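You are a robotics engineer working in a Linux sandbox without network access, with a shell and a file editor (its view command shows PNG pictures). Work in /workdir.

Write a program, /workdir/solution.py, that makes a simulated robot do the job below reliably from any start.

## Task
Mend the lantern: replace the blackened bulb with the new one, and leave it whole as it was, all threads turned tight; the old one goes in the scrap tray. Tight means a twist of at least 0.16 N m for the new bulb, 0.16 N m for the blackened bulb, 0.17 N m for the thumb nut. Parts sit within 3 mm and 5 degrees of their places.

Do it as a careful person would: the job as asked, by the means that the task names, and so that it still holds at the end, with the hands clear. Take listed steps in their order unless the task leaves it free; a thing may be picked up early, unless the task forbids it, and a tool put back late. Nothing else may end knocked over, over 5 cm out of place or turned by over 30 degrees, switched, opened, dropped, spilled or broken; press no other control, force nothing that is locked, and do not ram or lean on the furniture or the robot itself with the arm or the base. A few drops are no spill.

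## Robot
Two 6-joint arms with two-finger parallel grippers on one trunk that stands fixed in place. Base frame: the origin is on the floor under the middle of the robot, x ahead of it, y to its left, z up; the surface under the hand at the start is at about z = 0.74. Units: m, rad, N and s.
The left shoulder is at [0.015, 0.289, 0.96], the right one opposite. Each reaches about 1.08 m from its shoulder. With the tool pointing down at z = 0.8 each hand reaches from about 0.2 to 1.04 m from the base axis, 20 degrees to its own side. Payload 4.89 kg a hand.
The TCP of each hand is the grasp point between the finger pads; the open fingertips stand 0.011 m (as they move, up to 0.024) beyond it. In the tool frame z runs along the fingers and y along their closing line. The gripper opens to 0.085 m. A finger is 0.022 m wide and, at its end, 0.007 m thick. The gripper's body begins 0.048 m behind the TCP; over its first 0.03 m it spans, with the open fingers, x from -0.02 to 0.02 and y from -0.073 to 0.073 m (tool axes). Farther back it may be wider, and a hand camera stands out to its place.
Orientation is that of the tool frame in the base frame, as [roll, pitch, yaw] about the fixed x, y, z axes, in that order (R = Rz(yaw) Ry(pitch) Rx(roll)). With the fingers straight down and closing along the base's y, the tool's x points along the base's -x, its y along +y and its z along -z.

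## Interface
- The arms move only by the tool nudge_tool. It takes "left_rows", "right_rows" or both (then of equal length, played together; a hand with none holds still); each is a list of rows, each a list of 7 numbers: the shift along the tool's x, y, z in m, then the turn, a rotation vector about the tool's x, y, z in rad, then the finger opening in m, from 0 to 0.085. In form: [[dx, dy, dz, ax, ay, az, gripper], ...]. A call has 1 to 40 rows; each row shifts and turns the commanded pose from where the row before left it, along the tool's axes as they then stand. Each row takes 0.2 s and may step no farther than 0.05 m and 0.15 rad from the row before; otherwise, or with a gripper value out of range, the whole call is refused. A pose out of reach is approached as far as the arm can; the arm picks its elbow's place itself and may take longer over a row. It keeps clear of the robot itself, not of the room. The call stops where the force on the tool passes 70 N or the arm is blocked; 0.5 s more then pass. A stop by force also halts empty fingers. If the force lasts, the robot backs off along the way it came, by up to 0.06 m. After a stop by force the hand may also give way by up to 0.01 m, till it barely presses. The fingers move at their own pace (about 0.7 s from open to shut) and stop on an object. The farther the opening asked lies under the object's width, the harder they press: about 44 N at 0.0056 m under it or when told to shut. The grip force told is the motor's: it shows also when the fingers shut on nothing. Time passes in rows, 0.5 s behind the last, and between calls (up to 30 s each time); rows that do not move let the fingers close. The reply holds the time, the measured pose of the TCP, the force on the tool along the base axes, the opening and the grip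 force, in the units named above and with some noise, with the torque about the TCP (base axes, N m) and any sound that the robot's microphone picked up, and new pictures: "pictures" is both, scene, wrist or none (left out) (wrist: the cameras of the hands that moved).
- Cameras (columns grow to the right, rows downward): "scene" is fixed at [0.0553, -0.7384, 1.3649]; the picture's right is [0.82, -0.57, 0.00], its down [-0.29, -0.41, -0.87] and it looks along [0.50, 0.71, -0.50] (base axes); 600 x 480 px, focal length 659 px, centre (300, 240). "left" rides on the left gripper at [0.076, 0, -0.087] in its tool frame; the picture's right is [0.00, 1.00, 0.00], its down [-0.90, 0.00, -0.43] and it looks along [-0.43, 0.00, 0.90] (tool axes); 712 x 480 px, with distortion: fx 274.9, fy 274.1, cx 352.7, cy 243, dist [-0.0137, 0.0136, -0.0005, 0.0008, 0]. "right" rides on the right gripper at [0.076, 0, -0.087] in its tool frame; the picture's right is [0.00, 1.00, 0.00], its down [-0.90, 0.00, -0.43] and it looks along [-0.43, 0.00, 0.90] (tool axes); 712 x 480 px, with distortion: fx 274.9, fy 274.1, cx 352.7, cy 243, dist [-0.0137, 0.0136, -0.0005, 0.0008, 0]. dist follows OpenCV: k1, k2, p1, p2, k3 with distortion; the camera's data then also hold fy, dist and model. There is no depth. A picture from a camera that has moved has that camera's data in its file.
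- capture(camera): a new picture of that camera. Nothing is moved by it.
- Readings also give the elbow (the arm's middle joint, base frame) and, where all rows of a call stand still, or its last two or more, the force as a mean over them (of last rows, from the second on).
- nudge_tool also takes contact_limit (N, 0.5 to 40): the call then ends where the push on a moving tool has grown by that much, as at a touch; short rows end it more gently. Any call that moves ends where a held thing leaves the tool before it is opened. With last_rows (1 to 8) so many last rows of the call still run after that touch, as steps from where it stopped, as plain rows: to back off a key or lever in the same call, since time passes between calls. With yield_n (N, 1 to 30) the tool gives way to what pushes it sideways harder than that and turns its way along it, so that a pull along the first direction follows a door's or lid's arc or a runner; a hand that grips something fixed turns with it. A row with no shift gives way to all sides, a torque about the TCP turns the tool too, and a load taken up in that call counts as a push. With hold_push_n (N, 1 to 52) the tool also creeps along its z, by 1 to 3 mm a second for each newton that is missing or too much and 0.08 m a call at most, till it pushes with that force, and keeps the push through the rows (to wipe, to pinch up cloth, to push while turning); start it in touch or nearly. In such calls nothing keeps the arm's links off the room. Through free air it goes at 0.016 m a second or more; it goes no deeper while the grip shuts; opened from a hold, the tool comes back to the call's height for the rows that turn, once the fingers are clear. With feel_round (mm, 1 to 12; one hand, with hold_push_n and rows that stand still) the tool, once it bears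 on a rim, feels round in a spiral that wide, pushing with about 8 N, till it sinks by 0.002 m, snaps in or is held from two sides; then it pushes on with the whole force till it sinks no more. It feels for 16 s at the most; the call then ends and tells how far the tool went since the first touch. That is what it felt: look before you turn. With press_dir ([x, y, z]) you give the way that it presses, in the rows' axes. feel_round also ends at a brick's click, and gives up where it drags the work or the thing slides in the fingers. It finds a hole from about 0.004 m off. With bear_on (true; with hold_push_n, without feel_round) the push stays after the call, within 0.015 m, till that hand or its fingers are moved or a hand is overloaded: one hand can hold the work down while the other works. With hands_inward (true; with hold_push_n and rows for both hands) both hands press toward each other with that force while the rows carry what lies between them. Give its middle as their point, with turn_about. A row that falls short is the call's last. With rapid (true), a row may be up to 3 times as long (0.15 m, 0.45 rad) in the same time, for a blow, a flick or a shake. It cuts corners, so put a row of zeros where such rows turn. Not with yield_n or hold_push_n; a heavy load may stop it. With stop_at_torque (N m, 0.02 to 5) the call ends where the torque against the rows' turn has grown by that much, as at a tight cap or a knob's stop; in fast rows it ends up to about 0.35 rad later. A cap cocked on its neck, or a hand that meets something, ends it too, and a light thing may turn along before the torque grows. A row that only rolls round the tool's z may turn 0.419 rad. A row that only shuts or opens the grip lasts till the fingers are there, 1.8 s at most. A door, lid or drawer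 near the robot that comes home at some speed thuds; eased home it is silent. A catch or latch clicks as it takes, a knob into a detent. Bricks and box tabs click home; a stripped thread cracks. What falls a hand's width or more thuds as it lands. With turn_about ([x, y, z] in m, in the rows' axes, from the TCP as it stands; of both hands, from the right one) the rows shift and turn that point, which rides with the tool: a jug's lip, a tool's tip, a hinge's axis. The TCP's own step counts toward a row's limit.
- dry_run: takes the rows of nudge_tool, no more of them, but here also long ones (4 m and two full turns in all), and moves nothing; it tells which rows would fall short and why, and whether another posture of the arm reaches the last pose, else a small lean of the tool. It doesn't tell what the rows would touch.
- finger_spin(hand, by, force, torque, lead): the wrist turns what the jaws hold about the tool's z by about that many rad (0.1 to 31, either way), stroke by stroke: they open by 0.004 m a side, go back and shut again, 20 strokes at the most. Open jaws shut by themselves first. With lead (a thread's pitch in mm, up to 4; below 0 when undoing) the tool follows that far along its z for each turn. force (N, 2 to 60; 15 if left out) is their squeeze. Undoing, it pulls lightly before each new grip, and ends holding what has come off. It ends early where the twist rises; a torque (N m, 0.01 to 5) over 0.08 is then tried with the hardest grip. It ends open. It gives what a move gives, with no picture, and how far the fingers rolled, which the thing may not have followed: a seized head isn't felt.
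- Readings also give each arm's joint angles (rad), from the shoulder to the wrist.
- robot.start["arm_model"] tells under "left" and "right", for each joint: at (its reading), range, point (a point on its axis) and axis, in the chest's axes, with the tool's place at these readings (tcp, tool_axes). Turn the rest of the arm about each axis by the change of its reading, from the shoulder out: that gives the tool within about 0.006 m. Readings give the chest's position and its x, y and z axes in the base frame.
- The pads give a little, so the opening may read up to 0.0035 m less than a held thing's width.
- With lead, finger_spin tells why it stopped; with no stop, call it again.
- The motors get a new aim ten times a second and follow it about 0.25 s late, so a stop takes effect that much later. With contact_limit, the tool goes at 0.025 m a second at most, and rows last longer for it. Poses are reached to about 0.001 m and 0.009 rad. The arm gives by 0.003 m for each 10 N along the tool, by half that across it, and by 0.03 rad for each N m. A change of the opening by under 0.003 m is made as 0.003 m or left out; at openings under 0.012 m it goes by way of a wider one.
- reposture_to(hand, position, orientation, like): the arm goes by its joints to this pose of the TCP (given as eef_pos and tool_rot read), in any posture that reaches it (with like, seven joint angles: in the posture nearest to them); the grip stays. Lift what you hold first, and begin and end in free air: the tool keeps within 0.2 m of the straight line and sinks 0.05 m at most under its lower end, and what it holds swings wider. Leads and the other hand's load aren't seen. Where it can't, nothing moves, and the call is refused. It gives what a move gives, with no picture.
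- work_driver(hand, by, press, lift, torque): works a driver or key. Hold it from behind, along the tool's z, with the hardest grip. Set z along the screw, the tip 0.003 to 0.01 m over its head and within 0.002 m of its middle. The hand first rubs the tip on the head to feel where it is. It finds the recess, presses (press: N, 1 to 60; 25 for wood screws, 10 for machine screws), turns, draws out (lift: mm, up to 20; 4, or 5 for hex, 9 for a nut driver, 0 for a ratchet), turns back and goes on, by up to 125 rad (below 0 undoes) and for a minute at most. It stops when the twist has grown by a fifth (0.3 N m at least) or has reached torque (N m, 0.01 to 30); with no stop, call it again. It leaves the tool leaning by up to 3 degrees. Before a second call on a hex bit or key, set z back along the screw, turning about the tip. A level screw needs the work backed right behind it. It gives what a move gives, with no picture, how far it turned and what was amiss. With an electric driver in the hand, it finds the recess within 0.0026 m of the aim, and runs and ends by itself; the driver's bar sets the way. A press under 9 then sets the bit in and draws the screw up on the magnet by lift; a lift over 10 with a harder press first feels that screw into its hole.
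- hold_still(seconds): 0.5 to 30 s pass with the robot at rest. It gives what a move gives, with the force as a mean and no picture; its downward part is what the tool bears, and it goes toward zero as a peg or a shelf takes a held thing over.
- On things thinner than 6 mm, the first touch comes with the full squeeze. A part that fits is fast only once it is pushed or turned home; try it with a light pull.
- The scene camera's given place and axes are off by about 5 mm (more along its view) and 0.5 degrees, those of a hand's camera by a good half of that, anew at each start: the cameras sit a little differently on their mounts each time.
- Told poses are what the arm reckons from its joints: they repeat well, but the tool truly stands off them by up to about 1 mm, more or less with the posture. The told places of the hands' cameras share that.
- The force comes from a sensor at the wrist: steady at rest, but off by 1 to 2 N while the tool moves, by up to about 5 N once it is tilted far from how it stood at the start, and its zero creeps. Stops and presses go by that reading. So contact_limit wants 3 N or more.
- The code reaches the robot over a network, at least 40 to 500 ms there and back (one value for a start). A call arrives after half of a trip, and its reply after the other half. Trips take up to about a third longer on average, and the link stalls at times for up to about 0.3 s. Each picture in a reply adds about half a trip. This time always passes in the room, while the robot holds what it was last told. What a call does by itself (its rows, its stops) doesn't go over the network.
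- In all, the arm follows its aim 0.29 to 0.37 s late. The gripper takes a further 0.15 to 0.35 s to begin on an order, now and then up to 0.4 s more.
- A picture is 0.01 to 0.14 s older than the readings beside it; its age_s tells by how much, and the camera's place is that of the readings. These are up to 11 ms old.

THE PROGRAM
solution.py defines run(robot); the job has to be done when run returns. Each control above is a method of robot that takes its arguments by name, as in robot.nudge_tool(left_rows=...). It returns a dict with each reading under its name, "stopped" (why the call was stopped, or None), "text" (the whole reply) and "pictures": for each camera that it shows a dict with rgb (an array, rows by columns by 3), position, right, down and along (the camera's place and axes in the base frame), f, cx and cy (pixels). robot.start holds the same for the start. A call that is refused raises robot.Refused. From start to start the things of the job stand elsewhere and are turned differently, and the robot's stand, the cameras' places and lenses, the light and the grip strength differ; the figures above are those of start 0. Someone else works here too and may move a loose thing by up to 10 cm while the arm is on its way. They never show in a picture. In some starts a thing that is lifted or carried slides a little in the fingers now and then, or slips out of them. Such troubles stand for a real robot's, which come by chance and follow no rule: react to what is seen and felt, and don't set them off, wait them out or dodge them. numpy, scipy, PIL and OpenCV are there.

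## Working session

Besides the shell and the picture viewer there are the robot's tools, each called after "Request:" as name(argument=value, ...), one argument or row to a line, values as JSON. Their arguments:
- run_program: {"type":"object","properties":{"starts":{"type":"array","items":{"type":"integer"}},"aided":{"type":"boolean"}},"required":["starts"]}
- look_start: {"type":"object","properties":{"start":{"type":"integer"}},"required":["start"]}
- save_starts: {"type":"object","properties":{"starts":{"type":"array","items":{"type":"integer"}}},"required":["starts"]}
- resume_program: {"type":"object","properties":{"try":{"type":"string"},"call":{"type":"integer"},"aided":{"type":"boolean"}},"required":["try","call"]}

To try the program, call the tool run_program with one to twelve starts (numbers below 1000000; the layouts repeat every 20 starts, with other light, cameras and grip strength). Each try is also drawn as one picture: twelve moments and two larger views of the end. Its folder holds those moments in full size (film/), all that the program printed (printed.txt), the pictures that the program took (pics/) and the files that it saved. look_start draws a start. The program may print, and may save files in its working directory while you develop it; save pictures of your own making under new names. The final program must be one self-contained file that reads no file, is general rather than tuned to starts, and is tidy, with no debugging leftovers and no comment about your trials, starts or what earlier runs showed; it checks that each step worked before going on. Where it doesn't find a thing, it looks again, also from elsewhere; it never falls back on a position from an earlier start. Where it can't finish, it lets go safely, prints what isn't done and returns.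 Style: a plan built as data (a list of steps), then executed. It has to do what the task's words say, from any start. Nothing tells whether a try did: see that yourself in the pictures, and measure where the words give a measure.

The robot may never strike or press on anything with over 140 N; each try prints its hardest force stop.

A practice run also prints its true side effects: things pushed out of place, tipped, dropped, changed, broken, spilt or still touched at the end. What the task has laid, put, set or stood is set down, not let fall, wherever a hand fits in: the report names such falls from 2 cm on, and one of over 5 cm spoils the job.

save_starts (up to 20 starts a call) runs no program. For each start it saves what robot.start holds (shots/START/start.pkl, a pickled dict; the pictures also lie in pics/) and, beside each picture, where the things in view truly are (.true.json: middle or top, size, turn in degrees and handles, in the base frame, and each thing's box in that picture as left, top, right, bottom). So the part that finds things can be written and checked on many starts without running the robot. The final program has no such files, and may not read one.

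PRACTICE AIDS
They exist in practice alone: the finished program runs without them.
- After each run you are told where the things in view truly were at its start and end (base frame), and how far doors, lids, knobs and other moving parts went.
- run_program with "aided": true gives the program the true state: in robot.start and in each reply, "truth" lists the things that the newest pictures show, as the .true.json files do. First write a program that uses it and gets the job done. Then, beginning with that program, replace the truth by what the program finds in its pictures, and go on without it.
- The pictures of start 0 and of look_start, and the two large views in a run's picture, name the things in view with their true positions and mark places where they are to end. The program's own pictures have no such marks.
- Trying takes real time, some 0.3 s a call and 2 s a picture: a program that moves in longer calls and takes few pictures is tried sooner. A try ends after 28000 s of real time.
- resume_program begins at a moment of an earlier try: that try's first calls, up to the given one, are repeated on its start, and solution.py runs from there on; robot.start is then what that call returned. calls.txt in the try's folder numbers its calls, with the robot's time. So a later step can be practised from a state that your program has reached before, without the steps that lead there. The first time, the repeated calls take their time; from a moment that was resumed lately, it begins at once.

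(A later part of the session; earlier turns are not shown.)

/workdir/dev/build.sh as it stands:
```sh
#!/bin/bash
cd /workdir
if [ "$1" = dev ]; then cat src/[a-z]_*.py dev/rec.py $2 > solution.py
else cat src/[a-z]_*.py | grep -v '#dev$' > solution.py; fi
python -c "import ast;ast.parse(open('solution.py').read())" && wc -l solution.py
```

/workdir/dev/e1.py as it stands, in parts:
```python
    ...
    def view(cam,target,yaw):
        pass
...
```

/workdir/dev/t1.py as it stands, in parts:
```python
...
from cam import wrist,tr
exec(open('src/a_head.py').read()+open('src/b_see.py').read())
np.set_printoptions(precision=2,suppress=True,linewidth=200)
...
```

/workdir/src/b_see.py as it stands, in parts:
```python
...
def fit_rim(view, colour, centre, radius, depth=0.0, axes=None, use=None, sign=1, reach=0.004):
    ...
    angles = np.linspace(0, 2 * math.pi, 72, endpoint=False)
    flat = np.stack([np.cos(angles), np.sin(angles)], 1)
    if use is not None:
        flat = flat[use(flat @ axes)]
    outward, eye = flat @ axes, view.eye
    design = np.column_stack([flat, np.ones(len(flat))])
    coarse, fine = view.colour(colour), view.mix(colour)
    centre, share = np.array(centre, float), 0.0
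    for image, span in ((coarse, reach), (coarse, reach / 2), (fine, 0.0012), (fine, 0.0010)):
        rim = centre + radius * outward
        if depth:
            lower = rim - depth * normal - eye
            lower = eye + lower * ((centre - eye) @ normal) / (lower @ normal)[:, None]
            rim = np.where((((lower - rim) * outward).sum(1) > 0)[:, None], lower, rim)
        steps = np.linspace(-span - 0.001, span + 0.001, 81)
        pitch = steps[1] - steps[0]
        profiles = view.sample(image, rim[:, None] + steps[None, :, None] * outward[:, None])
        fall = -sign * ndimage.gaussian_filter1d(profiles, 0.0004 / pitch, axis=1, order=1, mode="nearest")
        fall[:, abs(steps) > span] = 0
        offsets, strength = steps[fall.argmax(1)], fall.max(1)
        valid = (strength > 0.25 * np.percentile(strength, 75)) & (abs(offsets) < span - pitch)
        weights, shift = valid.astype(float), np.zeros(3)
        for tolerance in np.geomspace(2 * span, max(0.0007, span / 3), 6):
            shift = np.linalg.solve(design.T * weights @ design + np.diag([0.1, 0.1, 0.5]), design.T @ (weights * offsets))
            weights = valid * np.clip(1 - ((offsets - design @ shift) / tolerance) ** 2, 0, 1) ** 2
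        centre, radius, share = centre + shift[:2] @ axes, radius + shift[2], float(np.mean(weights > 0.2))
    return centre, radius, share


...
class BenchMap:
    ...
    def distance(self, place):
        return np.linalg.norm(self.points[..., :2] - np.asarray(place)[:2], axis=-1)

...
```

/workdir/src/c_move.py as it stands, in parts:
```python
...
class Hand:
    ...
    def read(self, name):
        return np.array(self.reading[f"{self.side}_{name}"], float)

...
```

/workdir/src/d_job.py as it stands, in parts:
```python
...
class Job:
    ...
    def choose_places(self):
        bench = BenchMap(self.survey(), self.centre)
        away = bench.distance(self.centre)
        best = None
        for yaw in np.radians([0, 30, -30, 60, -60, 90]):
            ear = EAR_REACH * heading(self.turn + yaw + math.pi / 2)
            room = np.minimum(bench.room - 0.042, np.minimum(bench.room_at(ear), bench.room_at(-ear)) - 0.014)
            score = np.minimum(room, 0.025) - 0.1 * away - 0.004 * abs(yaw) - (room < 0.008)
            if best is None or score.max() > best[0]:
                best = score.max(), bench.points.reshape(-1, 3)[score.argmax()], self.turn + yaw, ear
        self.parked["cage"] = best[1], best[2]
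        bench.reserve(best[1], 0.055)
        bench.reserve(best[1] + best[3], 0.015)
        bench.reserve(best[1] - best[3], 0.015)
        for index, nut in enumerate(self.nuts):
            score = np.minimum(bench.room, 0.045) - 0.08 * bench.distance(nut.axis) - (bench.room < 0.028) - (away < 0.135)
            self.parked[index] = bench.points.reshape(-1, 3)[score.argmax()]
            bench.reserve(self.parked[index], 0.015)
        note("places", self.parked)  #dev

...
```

View /workdir/dev/v.png

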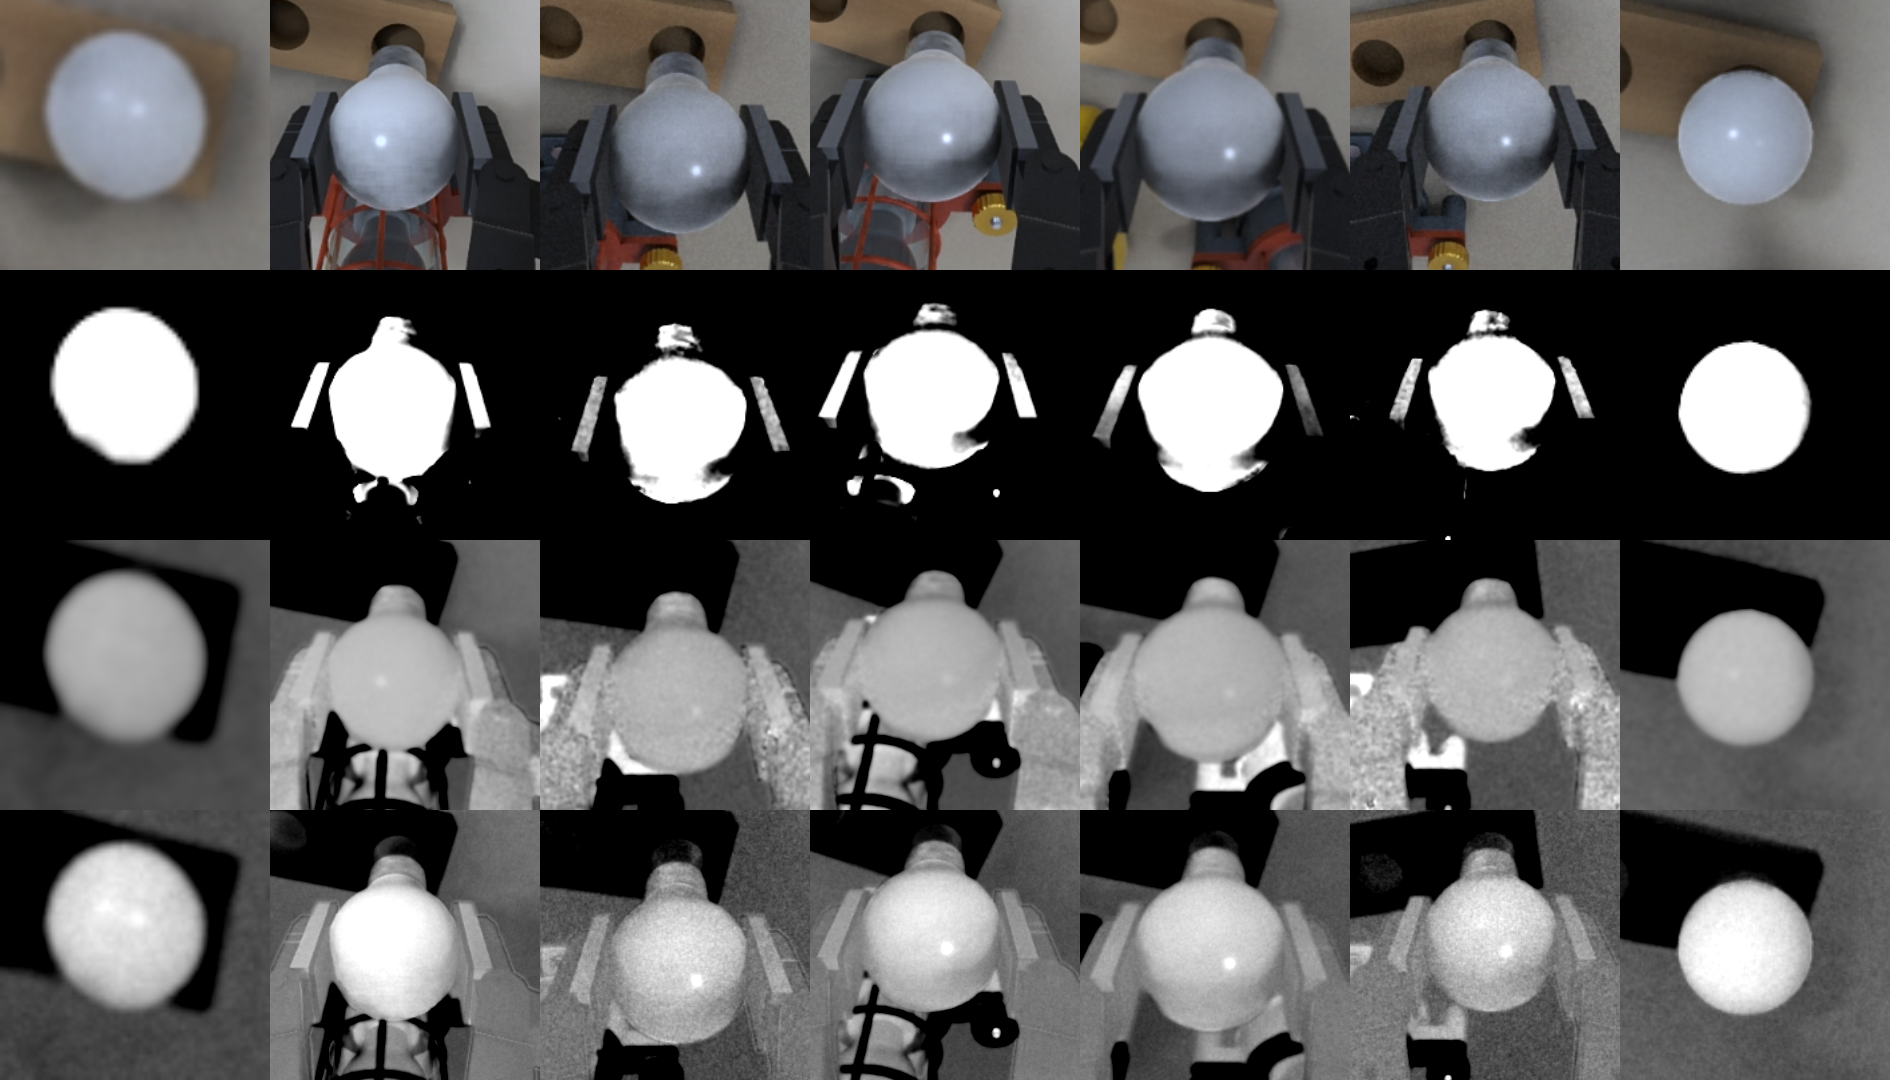

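```bash
cd /workdir && python - <<'E'
s=open('src/b_see.py').read()
s=s.replace("""    for image, span in ((coarse, reach), (coarse, reach / 2), (fine, 0.0012), (fine, 0.0010)):
""","""    pixel = max(0.0005, np.linalg.norm(centre - eye) / view.picture["f"])
    for image, span in ((coarse, reach), (coarse, max(reach / 2, 2 * pixel)), (fine, 2.2 * pixel), (fine, 1.8 * pixel)):
""")
s=s.replace("np.linspace(-span - 0.001, span + 0.001, 81)","np.linspace(-span - 2 * pixel, span + 2 * pixel, 81)")
s=s.replace("0.0004 / pitch, axis=1","0.7 * pixel / pitch, axis=1")
s=s.replace("max(0.0007, span / 3)","max(1.2 * pixel, span / 3)")
open('src/b_see.py','w').write(s)
s=open('src/d_job.py').read()
s=s.replace("""        away = bench.distance(self.centre)
""","""        away = bench.distance(self.centre)
        behind = np.maximum(bench.points[..., 0] - self.centre[0], 0)
""")
s=s.replace("- 0.1 * away -","- 0.1 * away - 0.3 * behind -")
s=s.replace("- 0.08 * bench.distance(nut.axis) -","- 0.08 * bench.distance(nut.axis) - 0.3 * behind -")
open('src/d_job.py','w').write(s)
E
python dev/t1.py | cut -c1-150; python dev/t2.py | cut -c1-60; dev/build.sh dev
```

```text
1 0.23 [] mount [-2.53 -1.87  1.08] [ 0.34 -0.02 -0.44] L [ 0.88 -0.06] R [ 0.58 -0.5 ] K [ 0.43 -0.08] 0.3s
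2 0.19 [] mount [1.77 1.17 2.  ] [ 0.07 -0.35 -0.28] L [0.82 0.95] R [0.81 0.19] K [0.35 0.64] 0.3s
3 0.26 [] mount [-0.5   2.71 -3.24] [ 0.03  0.19 -0.13] L [ 0.93 -0.33] R [ 0.8  -1.03] K [ 0.36 -0.36] 0.2s
4 0.18 [] mount [ 3.7  -0.35 -2.71] [ 0.17 -0.15 -0.01] L [0.64 1.25] R [0.74 0.48] K [0.24 0.91] 0.4s
5 0.27 [] mount [ 1.58 -0.31  0.54] [ 0.45  0.15 -0.08] L [-0.25 -0.14] R [-0.13 -0.62] K [-0.52 -0.43] 0.3s
7 0.15 [] mount [ 4.2  -2.09 -6.51] [-0.09  0.12  0.09] L [-0.09  0.09] R [-0.15 -0.55] K [-0.64 -0.14] 0.3s
8 0.21 [] mount [1.82 1.88 2.04] [0.08 0.14 0.06] L [-0.29 -0.88] R [-0.6 -1.4] K [-0.87 -0.97] 0.3s
12 0.30 [] mount [-0.99 -1.02 -0.91] [ 0.08 -0.02  0.54] L [-1.57  0.51] R [-1.61  0.09] K [-1.84  0.31] 0.2s
14 0.22 [] mount [-3.01 -5.85  1.91] [ 0.25 -0.08  0.17] L [-0.4  -0.89] R [ 0.06 -1.45] K [-0.62 -1.62] 0.2s
15 0.37 [] mount [2.61 0.78 7.68] [ 0.32 -0.15 -0.02] L [0.09 2.29] R [0.13 1.77] K [-0.34  1.92] 0.3s
17 0.18 [] mount [-2.09  0.34  1.61] [ 0.05 -0.17  0.1 ] L [0.56 0.97] R [0.4  0.58] K [0.31 0.76] 0.2s
18 0.31 [] mount [4.57 2.75 1.15] [0.12 0.07 0.13] L [-1.54 -0.2 ] R [-1.5  -0.92] K [-1.87 -0.33] 0.3s
1 [-1.2  2.2  0. ] [1.9 2.7 0. ] [  7.8   3.4 -10.1] [-8. 10
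2 [-1.8 -3.8  0. ] [-0.4 -2.1  0. ] [  4.6  -2.6 -10.8] [-8.
3 [-1.1  0.1  0. ] [-1.9  0.9  0. ] [  1.6   1.9 -13.8] [-5.
4 [ 0.7 -4.6  0. ] [ 0.5 -3.8  0. ] [  9.   -2.7 -14.6] [-8.
5 [-3.2 -1.8  0. ] [-1. -2.  0.] [ 1.9 -0.6 -9.6] [-11.   8.
7 [ 4.  -3.9  0. ] [ 2.1 -4.1  0. ] None [-7.3  6.7 13. ]
8 [-4.  -2.1  0. ] [-3.1 -2.3  0. ] [-1.1 -1.2 -9.8] [-7.  7
12 [-0.7  2.7  0. ] [-0.4  1.   0. ] [ 0.4  1.3 -7.4] [-9. 1
14 [2.8 3.1 0. ] [5.5 1.5 0. ] [ 7.7  2.7 -6.4] [-2. 10. 13.
15 [-5.7 -3.   0. ] [-1.9 -1.5  0. ] [-5.8 -1.1 -0.7] [-8.4 
17 [-0.4  2.7  0. ] [-0.   2.7  0. ] [ 4.9  2.8 -9.1] [-10. 
18 [-5.6 -4.6  0. ] [-4.8 -4.8  0. ] [-3.  -4.4 -9.9] [-12. 
918 solution.py
```

Request:
run_program(
  starts=[20,21,22,23,24,25,26,27,28,29,30,31],
  aided=true,
)

```text
start 20: the program ran to its end; ended at 5 s after 3 calls; force stops 0; side effects: none; picture: runs/008_start20/film.png
truly, at the start (base frame, m): caged glass middle [0.563, -0.06, 0.824], turned -90.0 degrees; new bulb middle [0.392, -0.011, 0.781], turned -73.0 degrees; thumb nut middle [0.563, 0.002, 0.782], turned -90.0 degrees; thumb nut middle [0.563, -0.122, 0.782], turned -90.0 degrees; blackened bulb middle [0.563, -0.06, 0.807], turned -90.0 degrees; scrap tray top [0.528, -0.23, 0.744], turned 90.0 degrees; cartridge fuse middle [0.733, -0.41, 0.76], turned -90.0 degrees; fuse block middle [0.733, -0.41, 0.747], turned -90.0 degrees; green bus bar middle [0.588, -0.355, 0.747], turned 0.0 degrees; brown bus bar middle [0.588, -0.395, 0.747], turned 0.0 degrees; blue bus bar middle [0.588, -0.435, 0.747], turned 0.0 degrees; socket lid middle [0.672, 0.245, 0.794], turned to -0.0 degrees (shut 0.0, open 115.0); scrap tray middle [0.528, -0.23, 0.757], turned -90.0 degrees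; green sample socket middle [0.668, 0.245, 0.768], turned -90.0 degrees; strip gland middle [0.528, -0.487, 0.752], turned -180.0 degrees; brown mailer right inner wall middle [0.493, 0.267, 0.741], turned to 0.0 degrees (shut 90.0, open 0.0)
truly, at the end (base frame, m): caged glass middle [0.563, -0.06, 0.824], turned -90.0 degrees; new bulb middle [0.392, -0.011, 0.781], turned -73.0 degrees; thumb nut middle [0.563, 0.002, 0.782], turned -90.0 degrees; thumb nut middle [0.563, -0.122, 0.782], turned -90.0 degrees; blackened bulb middle [0.563, -0.06, 0.807], turned -90.0 degrees; scrap tray top [0.528, -0.23, 0.744], turned 90.0 degrees; bulb holder middle [0.401, -0.039, 0.75], turned -73.0 degrees; scrap tray middle [0.528, -0.23, 0.757], turned -90.0 degrees; brown mailer front wall middle [0.405, 0.47, 0.741], turned to 0.0 degrees (shut 90.0, open 0.0); brown mailer middle [0.493, 0.47, 0.741], turned -90.0 degrees; brown mailer left front ear middle [0.406, 0.584, 0.741], turned to -0.0 degrees (shut 90.0, open 0.0); brown mailer left outer wall middle [0.493, 0.598, 0.741], turned to -0.0 degrees (shut 90.0, open 0.0); brown mailer right front ear middle [0.406, 0.356, 0.741], turned to -0.0 degrees (shut 90.0, open 0.0); brown mailer left wall top middle [0.493, 0.636, 0.741], turned to 0.0 degrees (shut 90.0, open 0.0); brown mailer back wall middle [0.581, 0.47, 0.741], turned to -0.0 degrees (shut 90.0, open 0.0); brown mailer right outer wall middle [0.493, 0.342, 0.741], turned to -0.0 degrees (shut 90.0, open 0.0)
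truly, parts that move: socket lid turns from 0 (shut) to 115 (open) degrees: -0 at the start, -0 to -0 on the way, -0 at the end; brown mailer right inner wall turns from 90 (shut) to 0 (open) degrees: 0 at the start, 0 to 0 on the way, 0 at the end; brown mailer front wall turns from 90 (shut) to 0 (open) degrees: 0 at the start, 0 to 0 on the way, 0 at the end; brown mailer left front ear turns from 90 (shut) to 0 (open) degrees: -0 at the start, -0 to -0 on the way, -0 at the end; brown mailer left outer wall turns from 90 (shut) to 0 (open) degrees: -0 at the start, -0 to -0 on the way, -0 at the end; brown mailer right front ear turns from 90 (shut) to 0 (open) degrees: -0 at the start, -0 to -0 on the way, -0 at the end; brown mailer left wall top turns from 90 (shut) to 0 (open) degrees: 0 at the start, 0 to 0 on the way, 0 at the end; brown mailer back wall turns from 90 (shut) to 0 (open) degrees: -0 at the start, -0 to -0 on the way, -0 at the end
nuts = find_lantern(self.hand.look(), self.hand.position + [0.1, 0, 0], 0.3)
                        ~~~~~~~~~~~~~~^^
  File "solution.py", line 466, in look
    self.reading = self.robot.capture(camera=self.side)
                   ~~~~~~~~~~~~~~~~~~^^^^^^^^^^^^^^^^^^
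  File "solution.py", line 907, in call
    print(_N[0], f"t{r['time']:.0f}", name[:3], opt, j([round(x * 1000, 1) for x in p]), 'y%.2f' % wrap((g('tool_rot') or [0, 0, 0])[2] - math.pi), 'F' + j(g('force')), 'M' + j(g('moment')), 'w%s' % g('grip_width'), 'g%s' % g('grasp_force'),
                     ~^^^^^^^^
KeyError: 'time'

start 21: the program ran to its end; ended at 6 s after 3 calls; force stops 0; side effects: none; picture: runs/008_start21/film.png
truly, at the start (base frame, m): caged glass middle [0.713, 0.14, 0.824], turned -90.0 degrees; new bulb middle [0.608, 0.276, 0.781], turned -81.0 degrees; thumb nut middle [0.713, 0.202, 0.782], turned -90.0 degrees; thumb nut middle [0.713, 0.078, 0.782], turned -90.0 degrees; blackened bulb middle [0.713, 0.14, 0.807], turned -90.0 degrees; scrap tray top [0.678, -0.03, 0.744], turned 90.0 degrees; bulb holder middle [0.613, 0.246, 0.75], turned -81.0 degrees; brown mailer right inner wall middle [0.643, 0.467, 0.741], turned to 0.0 degrees (shut 90.0, open 0.0); brown mailer right wall top middle [0.643, 0.504, 0.741], turned to 0.0 degrees (shut 90.0, open 0.0); scrap tray middle [0.678, -0.03, 0.757], turned -90.0 degrees; brown mailer right front ear middle [0.556, 0.556, 0.741], turned to -0.0 degrees (shut 90.0, open 0.0); brown mailer right outer wall middle [0.643, 0.542, 0.741], turned to -0.0 degrees (shut 90.0, open 0.0); green bus bar middle [0.738, -0.155, 0.747], turned 0.0 degrees; socket lid middle [0.822, 0.445, 0.794], turned to -0.0 degrees (shut 0.0, open 115.0); brown bus bar middle [0.738, -0.195, 0.747], turned 0.0 degrees; strip gland middle [0.678, -0.287, 0.752], turned -180.0 degrees
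truly, at the end (base frame, m): caged glass middle [0.713, 0.14, 0.824], turned -90.0 degrees; new bulb middle [0.608, 0.276, 0.781], turned -81.0 degrees; thumb nut middle [0.713, 0.202, 0.782], turned -90.0 degrees; thumb nut middle [0.713, 0.078, 0.782], turned -90.0 degrees; blackened bulb middle [0.713, 0.14, 0.807], turned -90.0 degrees; scrap tray top [0.678, -0.03, 0.744], turned 90.0 degrees; bulb holder middle [0.613, 0.246, 0.75], turned -81.0 degrees; scrap tray middle [0.678, -0.03, 0.757], turned -90.0 degrees; rocker switch middle [0.673, -0.42, 0.753], turned -90.0 degrees
truly, parts that move: brown mailer right inner wall turns from 90 (shut) to 0 (open) degrees: 0 at the start, 0 to 0 on the way, 0 at the end; brown mailer right wall top turns from 90 (shut) to 0 (open) degrees: 0 at the start, 0 to 0 on the way, 0 at the end; brown mailer right front ear turns from 90 (shut) to 0 (open) degrees: -0 at the start, -0 to -0 on the way, -0 at the end; brown mailer right outer wall turns from 90 (shut) to 0 (open) degrees: -0 at the start, -0 to -0 on the way, -0 at the end; socket lid turns from 0 (shut) to 115 (open) degrees: -0 at the start, -0 to -0 on the way, -0 at the end; brown mailer right back ear turns from 90 (shut) to 0 (open) degrees: 0 at the start, 0 to 0 on the way, 0 at the end; brown mailer front wall turns from 90 (shut) to 0 (open) degrees: 0 at the start, 0 to 0 on the way, 0 at the end
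nuts = find_lantern(self.hand.look(), self.hand.position + [0.1, 0, 0], 0.3)
                        ~~~~~~~~~~~~~~^^
  File "solution.py", line 466, in look
    self.reading = self.robot.capture(camera=self.side)
                   ~~~~~~~~~~~~~~~~~~^^^^^^^^^^^^^^^^^^
  File "solution.py", line 907, in call
    print(_N[0], f"t{r['time']:.0f}", name[:3], opt, j([round(x * 1000, 1) for x in p]), 'y%.2f' % wrap((g('tool_rot') or [0, 0, 0])[2] - math.pi), 'F' + j(g('force')), 'M' + j(g('moment')), 'w%s' % g('grip_width'), 'g%s' % g('grasp_force'),
                     ~^^^^^^^^
KeyError: 'time'

start 22: the program ran to its end; ended at 5 s after 3 calls; force stops 0; side effects: none; picture: runs/008_start22/film.png
truly, at the start (base frame, m): caged glass middle [0.663, 0.04, 0.824], turned -90.0 degrees; new bulb middle [0.567, 0.17, 0.781], turned -95.0 degrees; thumb nut middle [0.663, 0.102, 0.782], turned -90.0 degrees; thumb nut middle [0.663, -0.022, 0.782], turned -90.0 degrees; blackened bulb middle [0.663, 0.04, 0.807], turned -90.0 degrees; scrap tray top [0.648, -0.106, 0.744], turned 84.0 degrees; bulb holder middle [0.565, 0.14, 0.75], turned -95.0 degrees; green bus bar middle [0.688, -0.255, 0.747], turned 0.0 degrees; brown mailer right inner wall middle [0.593, 0.367, 0.741], turned to 0.0 degrees (shut 90.0, open 0.0); scrap tray middle [0.648, -0.106, 0.757], turned -96.0 degrees; brown bus bar middle [0.688, -0.295, 0.747], turned 0.0 degrees; socket lid middle [0.772, 0.345, 0.794], turned to -0.0 degrees (shut 0.0, open 115.0); brown mailer right wall top middle [0.593, 0.404, 0.741], turned to 0.0 degrees (shut 90.0, open 0.0); blue bus bar middle [0.688, -0.335, 0.747], turned 0.0 degrees; strip gland middle [0.628, -0.387, 0.752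], turned -180.0 degrees; green sample socket middle [0.768, 0.345, 0.768], turned -90.0 degrees
truly, at the end (base frame, m): caged glass middle [0.663, 0.04, 0.824], turned -90.0 degrees; new bulb middle [0.567, 0.17, 0.781], turned -95.0 degrees; thumb nut middle [0.663, 0.102, 0.782], turned -90.0 degrees; thumb nut middle [0.663, -0.022, 0.782], turned -90.0 degrees; blackened bulb middle [0.663, 0.04, 0.807], turned -90.0 degrees; scrap tray top [0.648, -0.106, 0.744], turned 84.0 degrees; bulb holder middle [0.565, 0.14, 0.75], turned -95.0 degrees; scrap tray middle [0.648, -0.106, 0.757], turned -96.0 degrees; rocker switch middle [0.623, -0.52, 0.753], turned -90.0 degrees; terminal block middle [0.623, -0.465, 0.747], turned -90.0 degrees; strip gland middle [0.628, -0.387, 0.752], turned -180.0 degrees
truly, parts that move: brown mailer right inner wall turns from 90 (shut) to 0 (open) degrees: 0 at the start, 0 to 0 on the way, 0 at the end; socket lid turns from 0 (shut) to 115 (open) degrees: -0 at the start, -0 to -0 on the way, -0 at the end; brown mailer right wall top turns from 90 (shut) to 0 (open) degrees: 0 at the start, 0 to 0 on the way, 0 at the end; brown mailer right outer wall turns from 90 (shut) to 0 (open) degrees: -0 at the start, -0 to -0 on the way, -0 at the end; brown mailer right front ear turns from 90 (shut) to 0 (open) degrees: -0 at the start, -0 to -0 on the way, -0 at the end; brown mailer right back ear turns from 90 (shut) to 0 (open) degrees: 0 at the start, 0 to 0 on the way, 0 at the end; brown mailer right lid wing turns from 90 (shut) to 0 (open) degrees: 0 at the start, 0 to 0 on the way, 0 at the end
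nuts = find_lantern(self.hand.look(), self.hand.position + [0.1, 0, 0], 0.3)
                        ~~~~~~~~~~~~~~^^
  File "solution.py", line 466, in look
    self.reading = self.robot.capture(camera=self.side)
                   ~~~~~~~~~~~~~~~~~~^^^^^^^^^^^^^^^^^^
  File "solution.py", line 907, in call
    print(_N[0], f"t{r['time']:.0f}", name[:3], opt, j([round(x * 1000, 1) for x in p]), 'y%.2f' % wrap((g('tool_rot') or [0, 0, 0])[2] - math.pi), 'F' + j(g('force')), 'M' + j(g('moment')), 'w%s' % g('grip_width'), 'g%s' % g('grasp_force'),
                     ~^^^^^^^^
KeyError: 'time'

start 23: the program ran to its end; ended at 5 s after 3 calls; force stops 0; side effects: none; picture: runs/008_start23/film.png
truly, at the start (base frame, m): caged glass middle [0.613, -0.06, 0.824], turned -90.0 degrees; new bulb middle [0.479, 0.027, 0.781], turned -80.0 degrees; thumb nut middle [0.613, 0.002, 0.782], turned -90.0 degrees; thumb nut middle [0.613, -0.122, 0.782], turned -90.0 degrees; blackened bulb middle [0.613, -0.06, 0.807], turned -90.0 degrees; scrap tray top [0.578, -0.23, 0.744], turned 90.0 degrees; socket lid middle [0.722, 0.245, 0.794], turned to -0.0 degrees (shut 0.0, open 115.0); brown mailer right inner wall middle [0.543, 0.267, 0.741], turned to 0.0 degrees (shut 90.0, open 0.0); brown mailer right wall top middle [0.543, 0.304, 0.741], turned to 0.0 degrees (shut 90.0, open 0.0); bulb holder middle [0.484, -0.002, 0.75], turned -80.0 degrees; scrap tray middle [0.578, -0.23, 0.757], turned -90.0 degrees; green sample socket middle [0.718, 0.245, 0.768], turned -90.0 degrees; brown mailer right outer wall middle [0.543, 0.342, 0.741], turned to -0.0 degrees (shut 90.0, open 0.0); brown mailer right front ear middle [0.456, 0.356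, 0.741], turned to -0.0 degrees (shut 90.0, open 0.0); green bus bar middle [0.638, -0.355, 0.747], turned 0.0 degrees; brown mailer right back ear middle [0.63, 0.356, 0.741], turned to 0.0 degrees (shut 90.0, open 0.0)
truly, at the end (base frame, m): caged glass middle [0.613, -0.06, 0.824], turned -90.0 degrees; new bulb middle [0.479, 0.027, 0.781], turned -80.0 degrees; thumb nut middle [0.613, 0.002, 0.782], turned -90.0 degrees; thumb nut middle [0.613, -0.122, 0.782], turned -90.0 degrees; blackened bulb middle [0.613, -0.06, 0.807], turned -90.0 degrees; scrap tray top [0.578, -0.23, 0.744], turned 90.0 degrees; bulb holder middle [0.484, -0.002, 0.75], turned -80.0 degrees; brown mailer front wall middle [0.455, 0.47, 0.741], turned to 0.0 degrees (shut 90.0, open 0.0); brown mailer left front ear middle [0.456, 0.584, 0.741], turned to -0.0 degrees (shut 90.0, open 0.0); brown mailer middle [0.543, 0.47, 0.741], turned -90.0 degrees; scrap tray middle [0.578, -0.23, 0.757], turned -90.0 degrees; brown mailer right front ear middle [0.456, 0.356, 0.741], turned to -0.0 degrees (shut 90.0, open 0.0); brown mailer left outer wall middle [0.543, 0.598, 0.741], turned to -0.0 degrees (shut 90.0, open 0.0); brown mailer left wall top middle [0.543, 0.636, 0.741], turned to 0.0 degrees (shut 90.0, open 0.0); brown mailer right outer wall middle [0.543, 0.342, 0.741], turned to -0.0 degrees (shut 90.0, open 0.0); brown mailer left inner wall middle [0.543, 0.673, 0.741], turned to 0.0 degrees (shut 90.0, open 0.0)
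truly, parts that move: socket lid turns from 0 (shut) to 115 (open) degrees: -0 at the start, -0 to -0 on the way, -0 at the end; brown mailer right inner wall turns from 90 (shut) to 0 (open) degrees: 0 at the start, 0 to 0 on the way, 0 at the end; brown mailer right wall top turns from 90 (shut) to 0 (open) degrees: 0 at the start, 0 to 0 on the way, 0 at the end; brown mailer right outer wall turns from 90 (shut) to 0 (open) degrees: -0 at the start, -0 to -0 on the way, -0 at the end; brown mailer right front ear turns from 90 (shut) to 0 (open) degrees: -0 at the start, -0 to -0 on the way, -0 at the end; brown mailer right back ear turns from 90 (shut) to 0 (open) degrees: 0 at the start, 0 to 0 on the way, 0 at the end; brown mailer front wall turns from 90 (shut) to 0 (open) degrees: 0 at the start, 0 to 0 on the way, 0 at the end; brown mailer left front ear turns from 90 (shut) to 0 (open) degrees: -0 at the start, -0 to -0 on the way, -0 at the end
nuts = find_lantern(self.hand.look(), self.hand.position + [0.1, 0, 0], 0.3)
                        ~~~~~~~~~~~~~~^^
  File "solution.py", line 466, in look
    self.reading = self.robot.capture(camera=self.side)
                   ~~~~~~~~~~~~~~~~~~^^^^^^^^^^^^^^^^^^
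  File "solution.py", line 907, in call
    print(_N[0], f"t{r['time']:.0f}", name[:3], opt, j([round(x * 1000, 1) for x in p]), 'y%.2f' % wrap((g('tool_rot') or [0, 0, 0])[2] - math.pi), 'F' + j(g('force')), 'M' + j(g('moment')), 'w%s' % g('grip_width'), 'g%s' % g('grasp_force'),
                     ~^^^^^^^^
KeyError: 'time'

start 24: the program ran to its end; ended at 5 s after 3 calls; force stops 0; side effects: none; picture: runs/008_start24/film.png
truly, at the start (base frame, m): caged glass middle [0.613, 0.04, 0.824], turned -90.0 degrees; new bulb middle [0.441, 0.047, 0.781], turned -103.0 degrees; thumb nut middle [0.613, 0.102, 0.782], turned -90.0 degrees; thumb nut middle [0.613, -0.022, 0.782], turned -90.0 degrees; blackened bulb middle [0.613, 0.04, 0.807], turned -90.0 degrees; scrap tray top [0.578, -0.13, 0.744], turned 90.0 degrees; scrap tray middle [0.578, -0.13, 0.757], turned -90.0 degrees; brown mailer right inner wall middle [0.543, 0.367, 0.741], turned to 0.0 degrees (shut 90.0, open 0.0); bulb holder middle [0.434, 0.018, 0.75], turned -103.0 degrees; socket lid middle [0.722, 0.345, 0.794], turned to -0.0 degrees (shut 0.0, open 115.0); lantern leaflet middle [0.779, 0.055, 0.873], turned -87.0 degrees; green bus bar middle [0.638, -0.255, 0.747], turned 0.0 degrees; brown mailer right wall top middle [0.543, 0.404, 0.741], turned to 0.0 degrees (shut 90.0, open 0.0); green sample socket middle [0.718, 0.345, 0.768], turned -90.0 degrees; brown bus bar middle [0.638, -0.295, 0.747], turned 0.0 degrees; brown mailer right outer wall middle [0.543, 0.442, 0.741], turned to -0.0 degrees (shut 90.0, open 0.0)
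truly, at the end (base frame, m): caged glass middle [0.613, 0.04, 0.824], turned -90.0 degrees; new bulb middle [0.441, 0.047, 0.781], turned -103.0 degrees; thumb nut middle [0.613, 0.102, 0.782], turned -90.0 degrees; thumb nut middle [0.613, -0.022, 0.782], turned -90.0 degrees; blackened bulb middle [0.613, 0.04, 0.807], turned -90.0 degrees; scrap tray top [0.578, -0.13, 0.744], turned 90.0 degrees; bulb holder middle [0.434, 0.018, 0.75], turned -103.0 degrees; brown mailer right front ear middle [0.456, 0.456, 0.741], turned to -0.0 degrees (shut 90.0, open 0.0); brown mailer front wall middle [0.455, 0.57, 0.741], turned to 0.0 degrees (shut 90.0, open 0.0); scrap tray middle [0.578, -0.13, 0.757], turned -90.0 degrees; lantern leaflet middle [0.779, 0.055, 0.873], turned -87.0 degrees; brown mailer right outer wall middle [0.543, 0.442, 0.741], turned to -0.0 degrees (shut 90.0, open 0.0); brown mailer middle [0.543, 0.57, 0.741], turned -90.0 degrees; brown mailer right wall top middle [0.543, 0.404, 0.741], turned to 0.0 degrees (shut 90.0, open 0.0); brown mailer right inner wall middle [0.543, 0.367, 0.741], turned to 0.0 degrees (shut 90.0, open 0.0); brown mailer right back ear middle [0.63, 0.456, 0.741], turned to 0.0 degrees (shut 90.0, open 0.0)
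truly, parts that move: brown mailer right inner wall turns from 90 (shut) to 0 (open) degrees: 0 at the start, 0 to 0 on the way, 0 at the end; socket lid turns from 0 (shut) to 115 (open) degrees: -0 at the start, -0 to -0 on the way, -0 at the end; brown mailer right wall top turns from 90 (shut) to 0 (open) degrees: 0 at the start, 0 to 0 on the way, 0 at the end; brown mailer right outer wall turns from 90 (shut) to 0 (open) degrees: -0 at the start, -0 to -0 on the way, -0 at the end; brown mailer right front ear turns from 90 (shut) to 0 (open) degrees: -0 at the start, -0 to -0 on the way, -0 at the end; brown mailer front wall turns from 90 (shut) to 0 (open) degrees: 0 at the start, 0 to 0 on the way, 0 at the end; brown mailer right back ear turns from 90 (shut) to 0 (open) degrees: 0 at the start, 0 to 0 on the way, 0 at the end
nuts = find_lantern(self.hand.look(), self.hand.position + [0.1, 0, 0], 0.3)
                        ~~~~~~~~~~~~~~^^
  File "solution.py", line 466, in look
    self.reading = self.robot.capture(camera=self.side)
                   ~~~~~~~~~~~~~~~~~~^^^^^^^^^^^^^^^^^^
  File "solution.py", line 907, in call
    print(_N[0], f"t{r['time']:.0f}", name[:3], opt, j([round(x * 1000, 1) for x in p]), 'y%.2f' % wrap((g('tool_rot') or [0, 0, 0])[2] - math.pi), 'F' + j(g('force')), 'M' + j(g('moment')), 'w%s' % g('grip_width'), 'g%s' % g('grasp_force'),
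                     ~^^^^^^^^
KeyError: 'time'

start 25: the program ran to its end; ended at 6 s after 3 calls; force stops 0; side effects: none; picture: runs/008_start25/film.png
truly, at the start (base frame, m): caged glass middle [0.613, 0.09, 0.824], turned -90.0 degrees; new bulb middle [0.496, 0.166, 0.781], turned -125.0 degrees; thumb nut middle [0.613, 0.152, 0.782], turned -90.0 degrees; thumb nut middle [0.613, 0.028, 0.782], turned -90.0 degrees; blackened bulb middle [0.613, 0.09, 0.807], turned -90.0 degrees; scrap tray top [0.578, -0.08, 0.744], turned 90.0 degrees; socket lid middle [0.722, 0.395, 0.794], turned to -0.0 degrees (shut 0.0, open 115.0); green sample socket middle [0.718, 0.395, 0.768], turned -90.0 degrees; scrap tray middle [0.578, -0.08, 0.757], turned -90.0 degrees; brown mailer right inner wall middle [0.543, 0.417, 0.741], turned to 0.0 degrees (shut 90.0, open 0.0); green bus bar middle [0.638, -0.205, 0.747], turned 0.0 degrees; brown mailer right wall top middle [0.543, 0.454, 0.741], turned to 0.0 degrees (shut 90.0, open 0.0); brown bus bar middle [0.638, -0.245, 0.747], turned 0.0 degrees; brown mailer right back ear middle [0.63, 0.506, 0.741], turned to 0.0 degrees (shut 90.0, open 0.0); brown mailer right outer wall middle [0.543, 0.492, 0.741], turned to -0.0 degrees (shut 90.0, open 0.0); blue bus bar middle [0.638, -0.285, 0.747], turned 0.0 degrees
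truly, at the end (base frame, m): caged glass middle [0.613, 0.09, 0.824], turned -90.0 degrees; new bulb middle [0.496, 0.166, 0.781], turned -125.0 degrees; thumb nut middle [0.613, 0.152, 0.782], turned -90.0 degrees; thumb nut middle [0.613, 0.028, 0.782], turned -90.0 degrees; blackened bulb middle [0.613, 0.09, 0.807], turned -90.0 degrees; scrap tray top [0.578, -0.08, 0.744], turned 90.0 degrees; bulb holder middle [0.479, 0.141, 0.75], turned -125.0 degrees; rocker switch middle [0.573, -0.47, 0.753], turned -90.0 degrees; scrap tray middle [0.578, -0.08, 0.757], turned -90.0 degrees; terminal block middle [0.573, -0.415, 0.747], turned -90.0 degrees; lantern leaflet middle [0.808, 0.086, 0.873], turned -89.0 degrees; strip gland middle [0.578, -0.337, 0.752], turned -180.0 degrees; strip base middle [0.668, -0.485, 0.769], turned -90.0 degrees
truly, parts that move: socket lid turns from 0 (shut) to 115 (open) degrees: -0 at the start, -0 to -0 on the way, -0 at the end; brown mailer right inner wall turns from 90 (shut) to 0 (open) degrees: 0 at the start, 0 to 0 on the way, 0 at the end; brown mailer right wall top turns from 90 (shut) to 0 (open) degrees: 0 at the start, 0 to 0 on the way, 0 at the end; brown mailer right back ear turns from 90 (shut) to 0 (open) degrees: 0 at the start, 0 to 0 on the way, 0 at the end; brown mailer right outer wall turns from 90 (shut) to 0 (open) degrees: -0 at the start, -0 to -0 on the way, -0 at the end; brown mailer right lid wing turns from 90 (shut) to 0 (open) degrees: 0 at the start, 0 to 0 on the way, 0 at the end; brown mailer right front ear turns from 90 (shut) to 0 (open) degrees: -0 at the start, -0 to -0 on the way, -0 at the end
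nuts = find_lantern(self.hand.look(), self.hand.position + [0.1, 0, 0], 0.3)
                        ~~~~~~~~~~~~~~^^
  File "solution.py", line 466, in look
    self.reading = self.robot.capture(camera=self.side)
                   ~~~~~~~~~~~~~~~~~~^^^^^^^^^^^^^^^^^^
  File "solution.py", line 907, in call
    print(_N[0], f"t{r['time']:.0f}", name[:3], opt, j([round(x * 1000, 1) for x in p]), 'y%.2f' % wrap((g('tool_rot') or [0, 0, 0])[2] - math.pi), 'F' + j(g('force')), 'M' + j(g('moment')), 'w%s' % g('grip_width'), 'g%s' % g('grasp_force'),
                     ~^^^^^^^^
KeyError: 'time'

start 26: the program ran to its end; ended at 5 s after 3 calls; force stops 0; side effects: none; picture: runs/008_start26/film.png
truly, at the start (base frame, m): caged glass middle [0.613, 0.04, 0.824], turned -90.0 degrees; new bulb middle [0.465, 0.1, 0.781], turned -57.0 degrees; thumb nut middle [0.613, 0.102, 0.782], turned -90.0 degrees; thumb nut middle [0.613, -0.022, 0.782], turned -90.0 degrees; blackened bulb middle [0.613, 0.04, 0.807], turned -90.0 degrees; scrap tray top [0.578, -0.13, 0.744], turned 90.0 degrees; scrap tray middle [0.578, -0.13, 0.757], turned -90.0 degrees; green bus bar middle [0.638, -0.255, 0.747], turned 0.0 degrees; brown bus bar middle [0.638, -0.295, 0.747], turned 0.0 degrees; blue bus bar middle [0.638, -0.335, 0.747], turned 0.0 degrees; brown mailer right inner wall middle [0.543, 0.367, 0.741], turned to 0.0 degrees (shut 90.0, open 0.0); strip gland middle [0.578, -0.387, 0.752], turned -180.0 degrees; bulb holder middle [0.481, 0.075, 0.75], turned -57.0 degrees; socket lid middle [0.722, 0.345, 0.794], turned to -0.0 degrees (shut 0.0, open 115.0); brown mailer right wall top middle [0.543, 0.404, 0.741], turned to 0.0 degrees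 (shut 90.0, open 0.0); brown mailer right outer wall middle [0.543, 0.442, 0.741], turned to -0.0 degrees (shut 90.0, open 0.0)
truly, at the end (base frame, m): caged glass middle [0.613, 0.04, 0.824], turned -90.0 degrees; new bulb middle [0.465, 0.1, 0.781], turned -57.0 degrees; thumb nut middle [0.613, 0.102, 0.782], turned -90.0 degrees; thumb nut middle [0.613, -0.022, 0.782], turned -90.0 degrees; blackened bulb middle [0.613, 0.04, 0.807], turned -90.0 degrees; scrap tray top [0.578, -0.13, 0.744], turned 90.0 degrees; bulb holder middle [0.481, 0.075, 0.75], turned -57.0 degrees; scrap tray middle [0.578, -0.13, 0.757], turned -90.0 degrees; rocker switch middle [0.573, -0.52, 0.753], turned -90.0 degrees; terminal block middle [0.573, -0.465, 0.747], turned -90.0 degrees; strip gland middle [0.578, -0.387, 0.752], turned -180.0 degrees; strip base middle [0.668, -0.535, 0.769], turned -90.0 degrees; blue bus bar middle [0.638, -0.335, 0.747], turned 0.0 degrees
truly, parts that move: brown mailer right inner wall turns from 90 (shut) to 0 (open) degrees: 0 at the start, 0 to 0 on the way, 0 at the end; socket lid turns from 0 (shut) to 115 (open) degrees: -0 at the start, -0 to -0 on the way, -0 at the end; brown mailer right wall top turns from 90 (shut) to 0 (open) degrees: 0 at the start, 0 to 0 on the way, 0 at the end; brown mailer right outer wall turns from 90 (shut) to 0 (open) degrees: -0 at the start, -0 to -0 on the way, -0 at the end; brown mailer right front ear turns from 90 (shut) to 0 (open) degrees: -0 at the start, -0 to -0 on the way, -0 at the end; brown mailer right back ear turns from 90 (shut) to 0 (open) degrees: 0 at the start, 0 to 0 on the way, 0 at the end
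nuts = find_lantern(self.hand.look(), self.hand.position + [0.1, 0, 0], 0.3)
                        ~~~~~~~~~~~~~~^^
  File "solution.py", line 466, in look
    self.reading = self.robot.capture(camera=self.side)
                   ~~~~~~~~~~~~~~~~~~^^^^^^^^^^^^^^^^^^
  File "solution.py", line 907, in call
    print(_N[0], f"t{r['time']:.0f}", name[:3], opt, j([round(x * 1000, 1) for x in p]), 'y%.2f' % wrap((g('tool_rot') or [0, 0, 0])[2] - math.pi), 'F' + j(g('force')), 'M' + j(g('moment')), 'w%s' % g('grip_width'), 'g%s' % g('grasp_force'),
                     ~^^^^^^^^
KeyError: 'time'

start 27: the program ran to its end; ended at 6 s after 3 calls; force stops 0; side effects: none; picture: runs/008_start27/film.png
truly, at the start (base frame, m): caged glass middle [0.563, 0.09, 0.824], turned -90.0 degrees; new bulb middle [0.466, 0.097, 0.781], turned -102.0 degrees; thumb nut middle [0.563, 0.152, 0.782], turned -90.0 degrees; thumb nut middle [0.563, 0.028, 0.782], turned -90.0 degrees; blackened bulb middle [0.563, 0.09, 0.807], turned -90.0 degrees; scrap tray top [0.6, -0.062, 0.744], turned -80.0 degrees; green bus bar middle [0.588, -0.205, 0.747], turned 0.0 degrees; brown bus bar middle [0.588, -0.245, 0.747], turned 0.0 degrees; blue bus bar middle [0.588, -0.285, 0.747], turned 0.0 degrees; scrap tray middle [0.6, -0.062, 0.757], turned 100.0 degrees; strip gland middle [0.528, -0.337, 0.752], turned -180.0 degrees; socket lid middle [0.672, 0.395, 0.794], turned to -0.0 degrees (shut 0.0, open 115.0); cartridge fuse middle [0.733, -0.26, 0.76], turned -90.0 degrees; green sample socket middle [0.668, 0.395, 0.768], turned -90.0 degrees; fuse block middle [0.733, -0.26, 0.747], turned -90.0 degrees; terminal block middle [0.523, -0.415, 0.747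], turned -90.0 degrees
truly, at the end (base frame, m): caged glass middle [0.563, 0.09, 0.824], turned -90.0 degrees; new bulb middle [0.466, 0.097, 0.781], turned -102.0 degrees; thumb nut middle [0.563, 0.152, 0.782], turned -90.0 degrees; thumb nut middle [0.563, 0.028, 0.782], turned -90.0 degrees; blackened bulb middle [0.563, 0.09, 0.807], turned -90.0 degrees; scrap tray top [0.6, -0.062, 0.744], turned -80.0 degrees; bulb holder middle [0.459, 0.068, 0.75], turned -102.0 degrees; rocker switch middle [0.523, -0.47, 0.753], turned -90.0 degrees; scrap tray middle [0.6, -0.062, 0.757], turned 100.0 degrees; terminal block middle [0.523, -0.415, 0.747], turned -90.0 degrees; strip gland middle [0.528, -0.337, 0.752], turned -180.0 degrees; lantern leaflet middle [0.812, 0.121, 0.873], turned -93.0 degrees; strip base middle [0.618, -0.485, 0.769], turned -90.0 degrees; green bus bar middle [0.588, -0.205, 0.747], turned 0.0 degrees; blue bus bar middle [0.588, -0.285, 0.747], turned 0.0 degrees
truly, parts that move: socket lid turns from 0 (shut) to 115 (open) degrees: -0 at the start, -0 to -0 on the way, -0 at the end; brown mailer right inner wall turns from 90 (shut) to 0 (open) degrees: 0 at the start, 0 to 0 on the way, 0 at the end; brown mailer right wall top turns from 90 (shut) to 0 (open) degrees: 0 at the start, 0 to 0 on the way, 0 at the end; brown mailer right back ear turns from 90 (shut) to 0 (open) degrees: 0 at the start, 0 to 0 on the way, 0 at the end
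nuts = find_lantern(self.hand.look(), self.hand.position + [0.1, 0, 0], 0.3)
                        ~~~~~~~~~~~~~~^^
  File "solution.py", line 466, in look
    self.reading = self.robot.capture(camera=self.side)
                   ~~~~~~~~~~~~~~~~~~^^^^^^^^^^^^^^^^^^
  File "solution.py", line 907, in call
    print(_N[0], f"t{r['time']:.0f}", name[:3], opt, j([round(x * 1000, 1) for x in p]), 'y%.2f' % wrap((g('tool_rot') or [0, 0, 0])[2] - math.pi), 'F' + j(g('force')), 'M' + j(g('moment')), 'w%s' % g('grip_width'), 'g%s' % g('grasp_force'),
                     ~^^^^^^^^
KeyError: 'time'

start 28: the program ran to its end; ended at 6 s after 3 calls; force stops 0; side effects: none; picture: runs/008_start28/film.png
truly, at the start (base frame, m): caged glass middle [0.663, 0.09, 0.824], turned -90.0 degrees; new bulb middle [0.49, 0.072, 0.781], turned -70.0 degrees; thumb nut middle [0.663, 0.152, 0.782], turned -90.0 degrees; thumb nut middle [0.663, 0.028, 0.782], turned -90.0 degrees; blackened bulb middle [0.663, 0.09, 0.807], turned -90.0 degrees; scrap tray top [0.628, -0.08, 0.744], turned 90.0 degrees; socket lid middle [0.772, 0.395, 0.794], turned to -0.0 degrees (shut 0.0, open 115.0); green sample socket middle [0.768, 0.395, 0.768], turned -90.0 degrees; brown mailer right inner wall middle [0.593, 0.417, 0.741], turned to 0.0 degrees (shut 90.0, open 0.0); scrap tray middle [0.628, -0.08, 0.757], turned -90.0 degrees; brown mailer right wall top middle [0.593, 0.454, 0.741], turned to 0.0 degrees (shut 90.0, open 0.0); green bus bar middle [0.688, -0.205, 0.747], turned 0.0 degrees; brown mailer right outer wall middle [0.593, 0.492, 0.741], turned to -0.0 degrees (shut 90.0, open 0.0); brown mailer right back ear middle [0.68, 0.506, 0.741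], turned to 0.0 degrees (shut 90.0, open 0.0); brown bus bar middle [0.688, -0.245, 0.747], turned 0.0 degrees; bulb holder middle [0.5, 0.044, 0.75], turned -70.0 degrees
truly, at the end (base frame, m): caged glass middle [0.663, 0.09, 0.824], turned -90.0 degrees; new bulb middle [0.49, 0.072, 0.781], turned -70.0 degrees; thumb nut middle [0.663, 0.152, 0.782], turned -90.0 degrees; thumb nut middle [0.663, 0.028, 0.782], turned -90.0 degrees; blackened bulb middle [0.663, 0.09, 0.807], turned -90.0 degrees; scrap tray top [0.628, -0.08, 0.744], turned 90.0 degrees; bulb holder middle [0.5, 0.044, 0.75], turned -70.0 degrees; scrap tray middle [0.628, -0.08, 0.757], turned -90.0 degrees; rocker switch middle [0.623, -0.47, 0.753], turned -90.0 degrees; terminal block middle [0.623, -0.415, 0.747], turned -90.0 degrees; strip gland middle [0.628, -0.337, 0.752], turned -180.0 degrees
truly, parts that move: socket lid turns from 0 (shut) to 115 (open) degrees: -0 at the start, -0 to -0 on the way, -0 at the end; brown mailer right inner wall turns from 90 (shut) to 0 (open) degrees: 0 at the start, 0 to 0 on the way, 0 at the end; brown mailer right wall top turns from 90 (shut) to 0 (open) degrees: 0 at the start, 0 to 0 on the way, 0 at the end; brown mailer right outer wall turns from 90 (shut) to 0 (open) degrees: -0 at the start, -0 to -0 on the way, -0 at the end; brown mailer right back ear turns from 90 (shut) to 0 (open) degrees: 0 at the start, 0 to 0 on the way, 0 at the end; brown mailer right lid wing turns from 90 (shut) to 0 (open) degrees: 0 at the start, 0 to 0 on the way, 0 at the end; brown mailer right front ear turns from 90 (shut) to 0 (open) degrees: -0 at the start, -0 to -0 on the way, -0 at the end
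nuts = find_lantern(self.hand.look(), self.hand.position + [0.1, 0, 0], 0.3)
                        ~~~~~~~~~~~~~~^^
  File "solution.py", line 466, in look
    self.reading = self.robot.capture(camera=self.side)
                   ~~~~~~~~~~~~~~~~~~^^^^^^^^^^^^^^^^^^
  File "solution.py", line 907, in call
    print(_N[0], f"t{r['time']:.0f}", name[:3], opt, j([round(x * 1000, 1) for x in p]), 'y%.2f' % wrap((g('tool_rot') or [0, 0, 0])[2] - math.pi), 'F' + j(g('force')), 'M' + j(g('moment')), 'w%s' % g('grip_width'), 'g%s' % g('grasp_force'),
                     ~^^^^^^^^
KeyError: 'time'

start 29: the program ran to its end; ended at 6 s after 3 calls; force stops 0; side effects: none; picture: runs/008_start29/film.png
truly, at the start (base frame, m): caged glass middle [0.613, 0.04, 0.824], turned -90.0 degrees; new bulb middle [0.455, 0.095, 0.781], turned -96.0 degrees; thumb nut middle [0.613, 0.102, 0.782], turned -90.0 degrees; thumb nut middle [0.613, -0.022, 0.782], turned -90.0 degrees; blackened bulb middle [0.613, 0.04, 0.807], turned -90.0 degrees; scrap tray top [0.578, -0.13, 0.744], turned 90.0 degrees; socket lid middle [0.722, 0.345, 0.794], turned to -0.0 degrees (shut 0.0, open 115.0); scrap tray middle [0.578, -0.13, 0.757], turned -90.0 degrees; lantern leaflet middle [0.795, 0.067, 0.873], turned -93.0 degrees; green sample socket middle [0.718, 0.345, 0.768], turned -90.0 degrees; green bus bar middle [0.638, -0.255, 0.747], turned 0.0 degrees; brown bus bar middle [0.638, -0.295, 0.747], turned 0.0 degrees; brown mailer right inner wall middle [0.543, 0.367, 0.741], turned to 0.0 degrees (shut 90.0, open 0.0); blue bus bar middle [0.638, -0.335, 0.747], turned 0.0 degrees; strip gland middle [0.578, -0.387, 0.752], turned -180.0 degrees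; brown mailer right wall top middle [0.543, 0.404, 0.741], turned to 0.0 degrees (shut 90.0, open 0.0)
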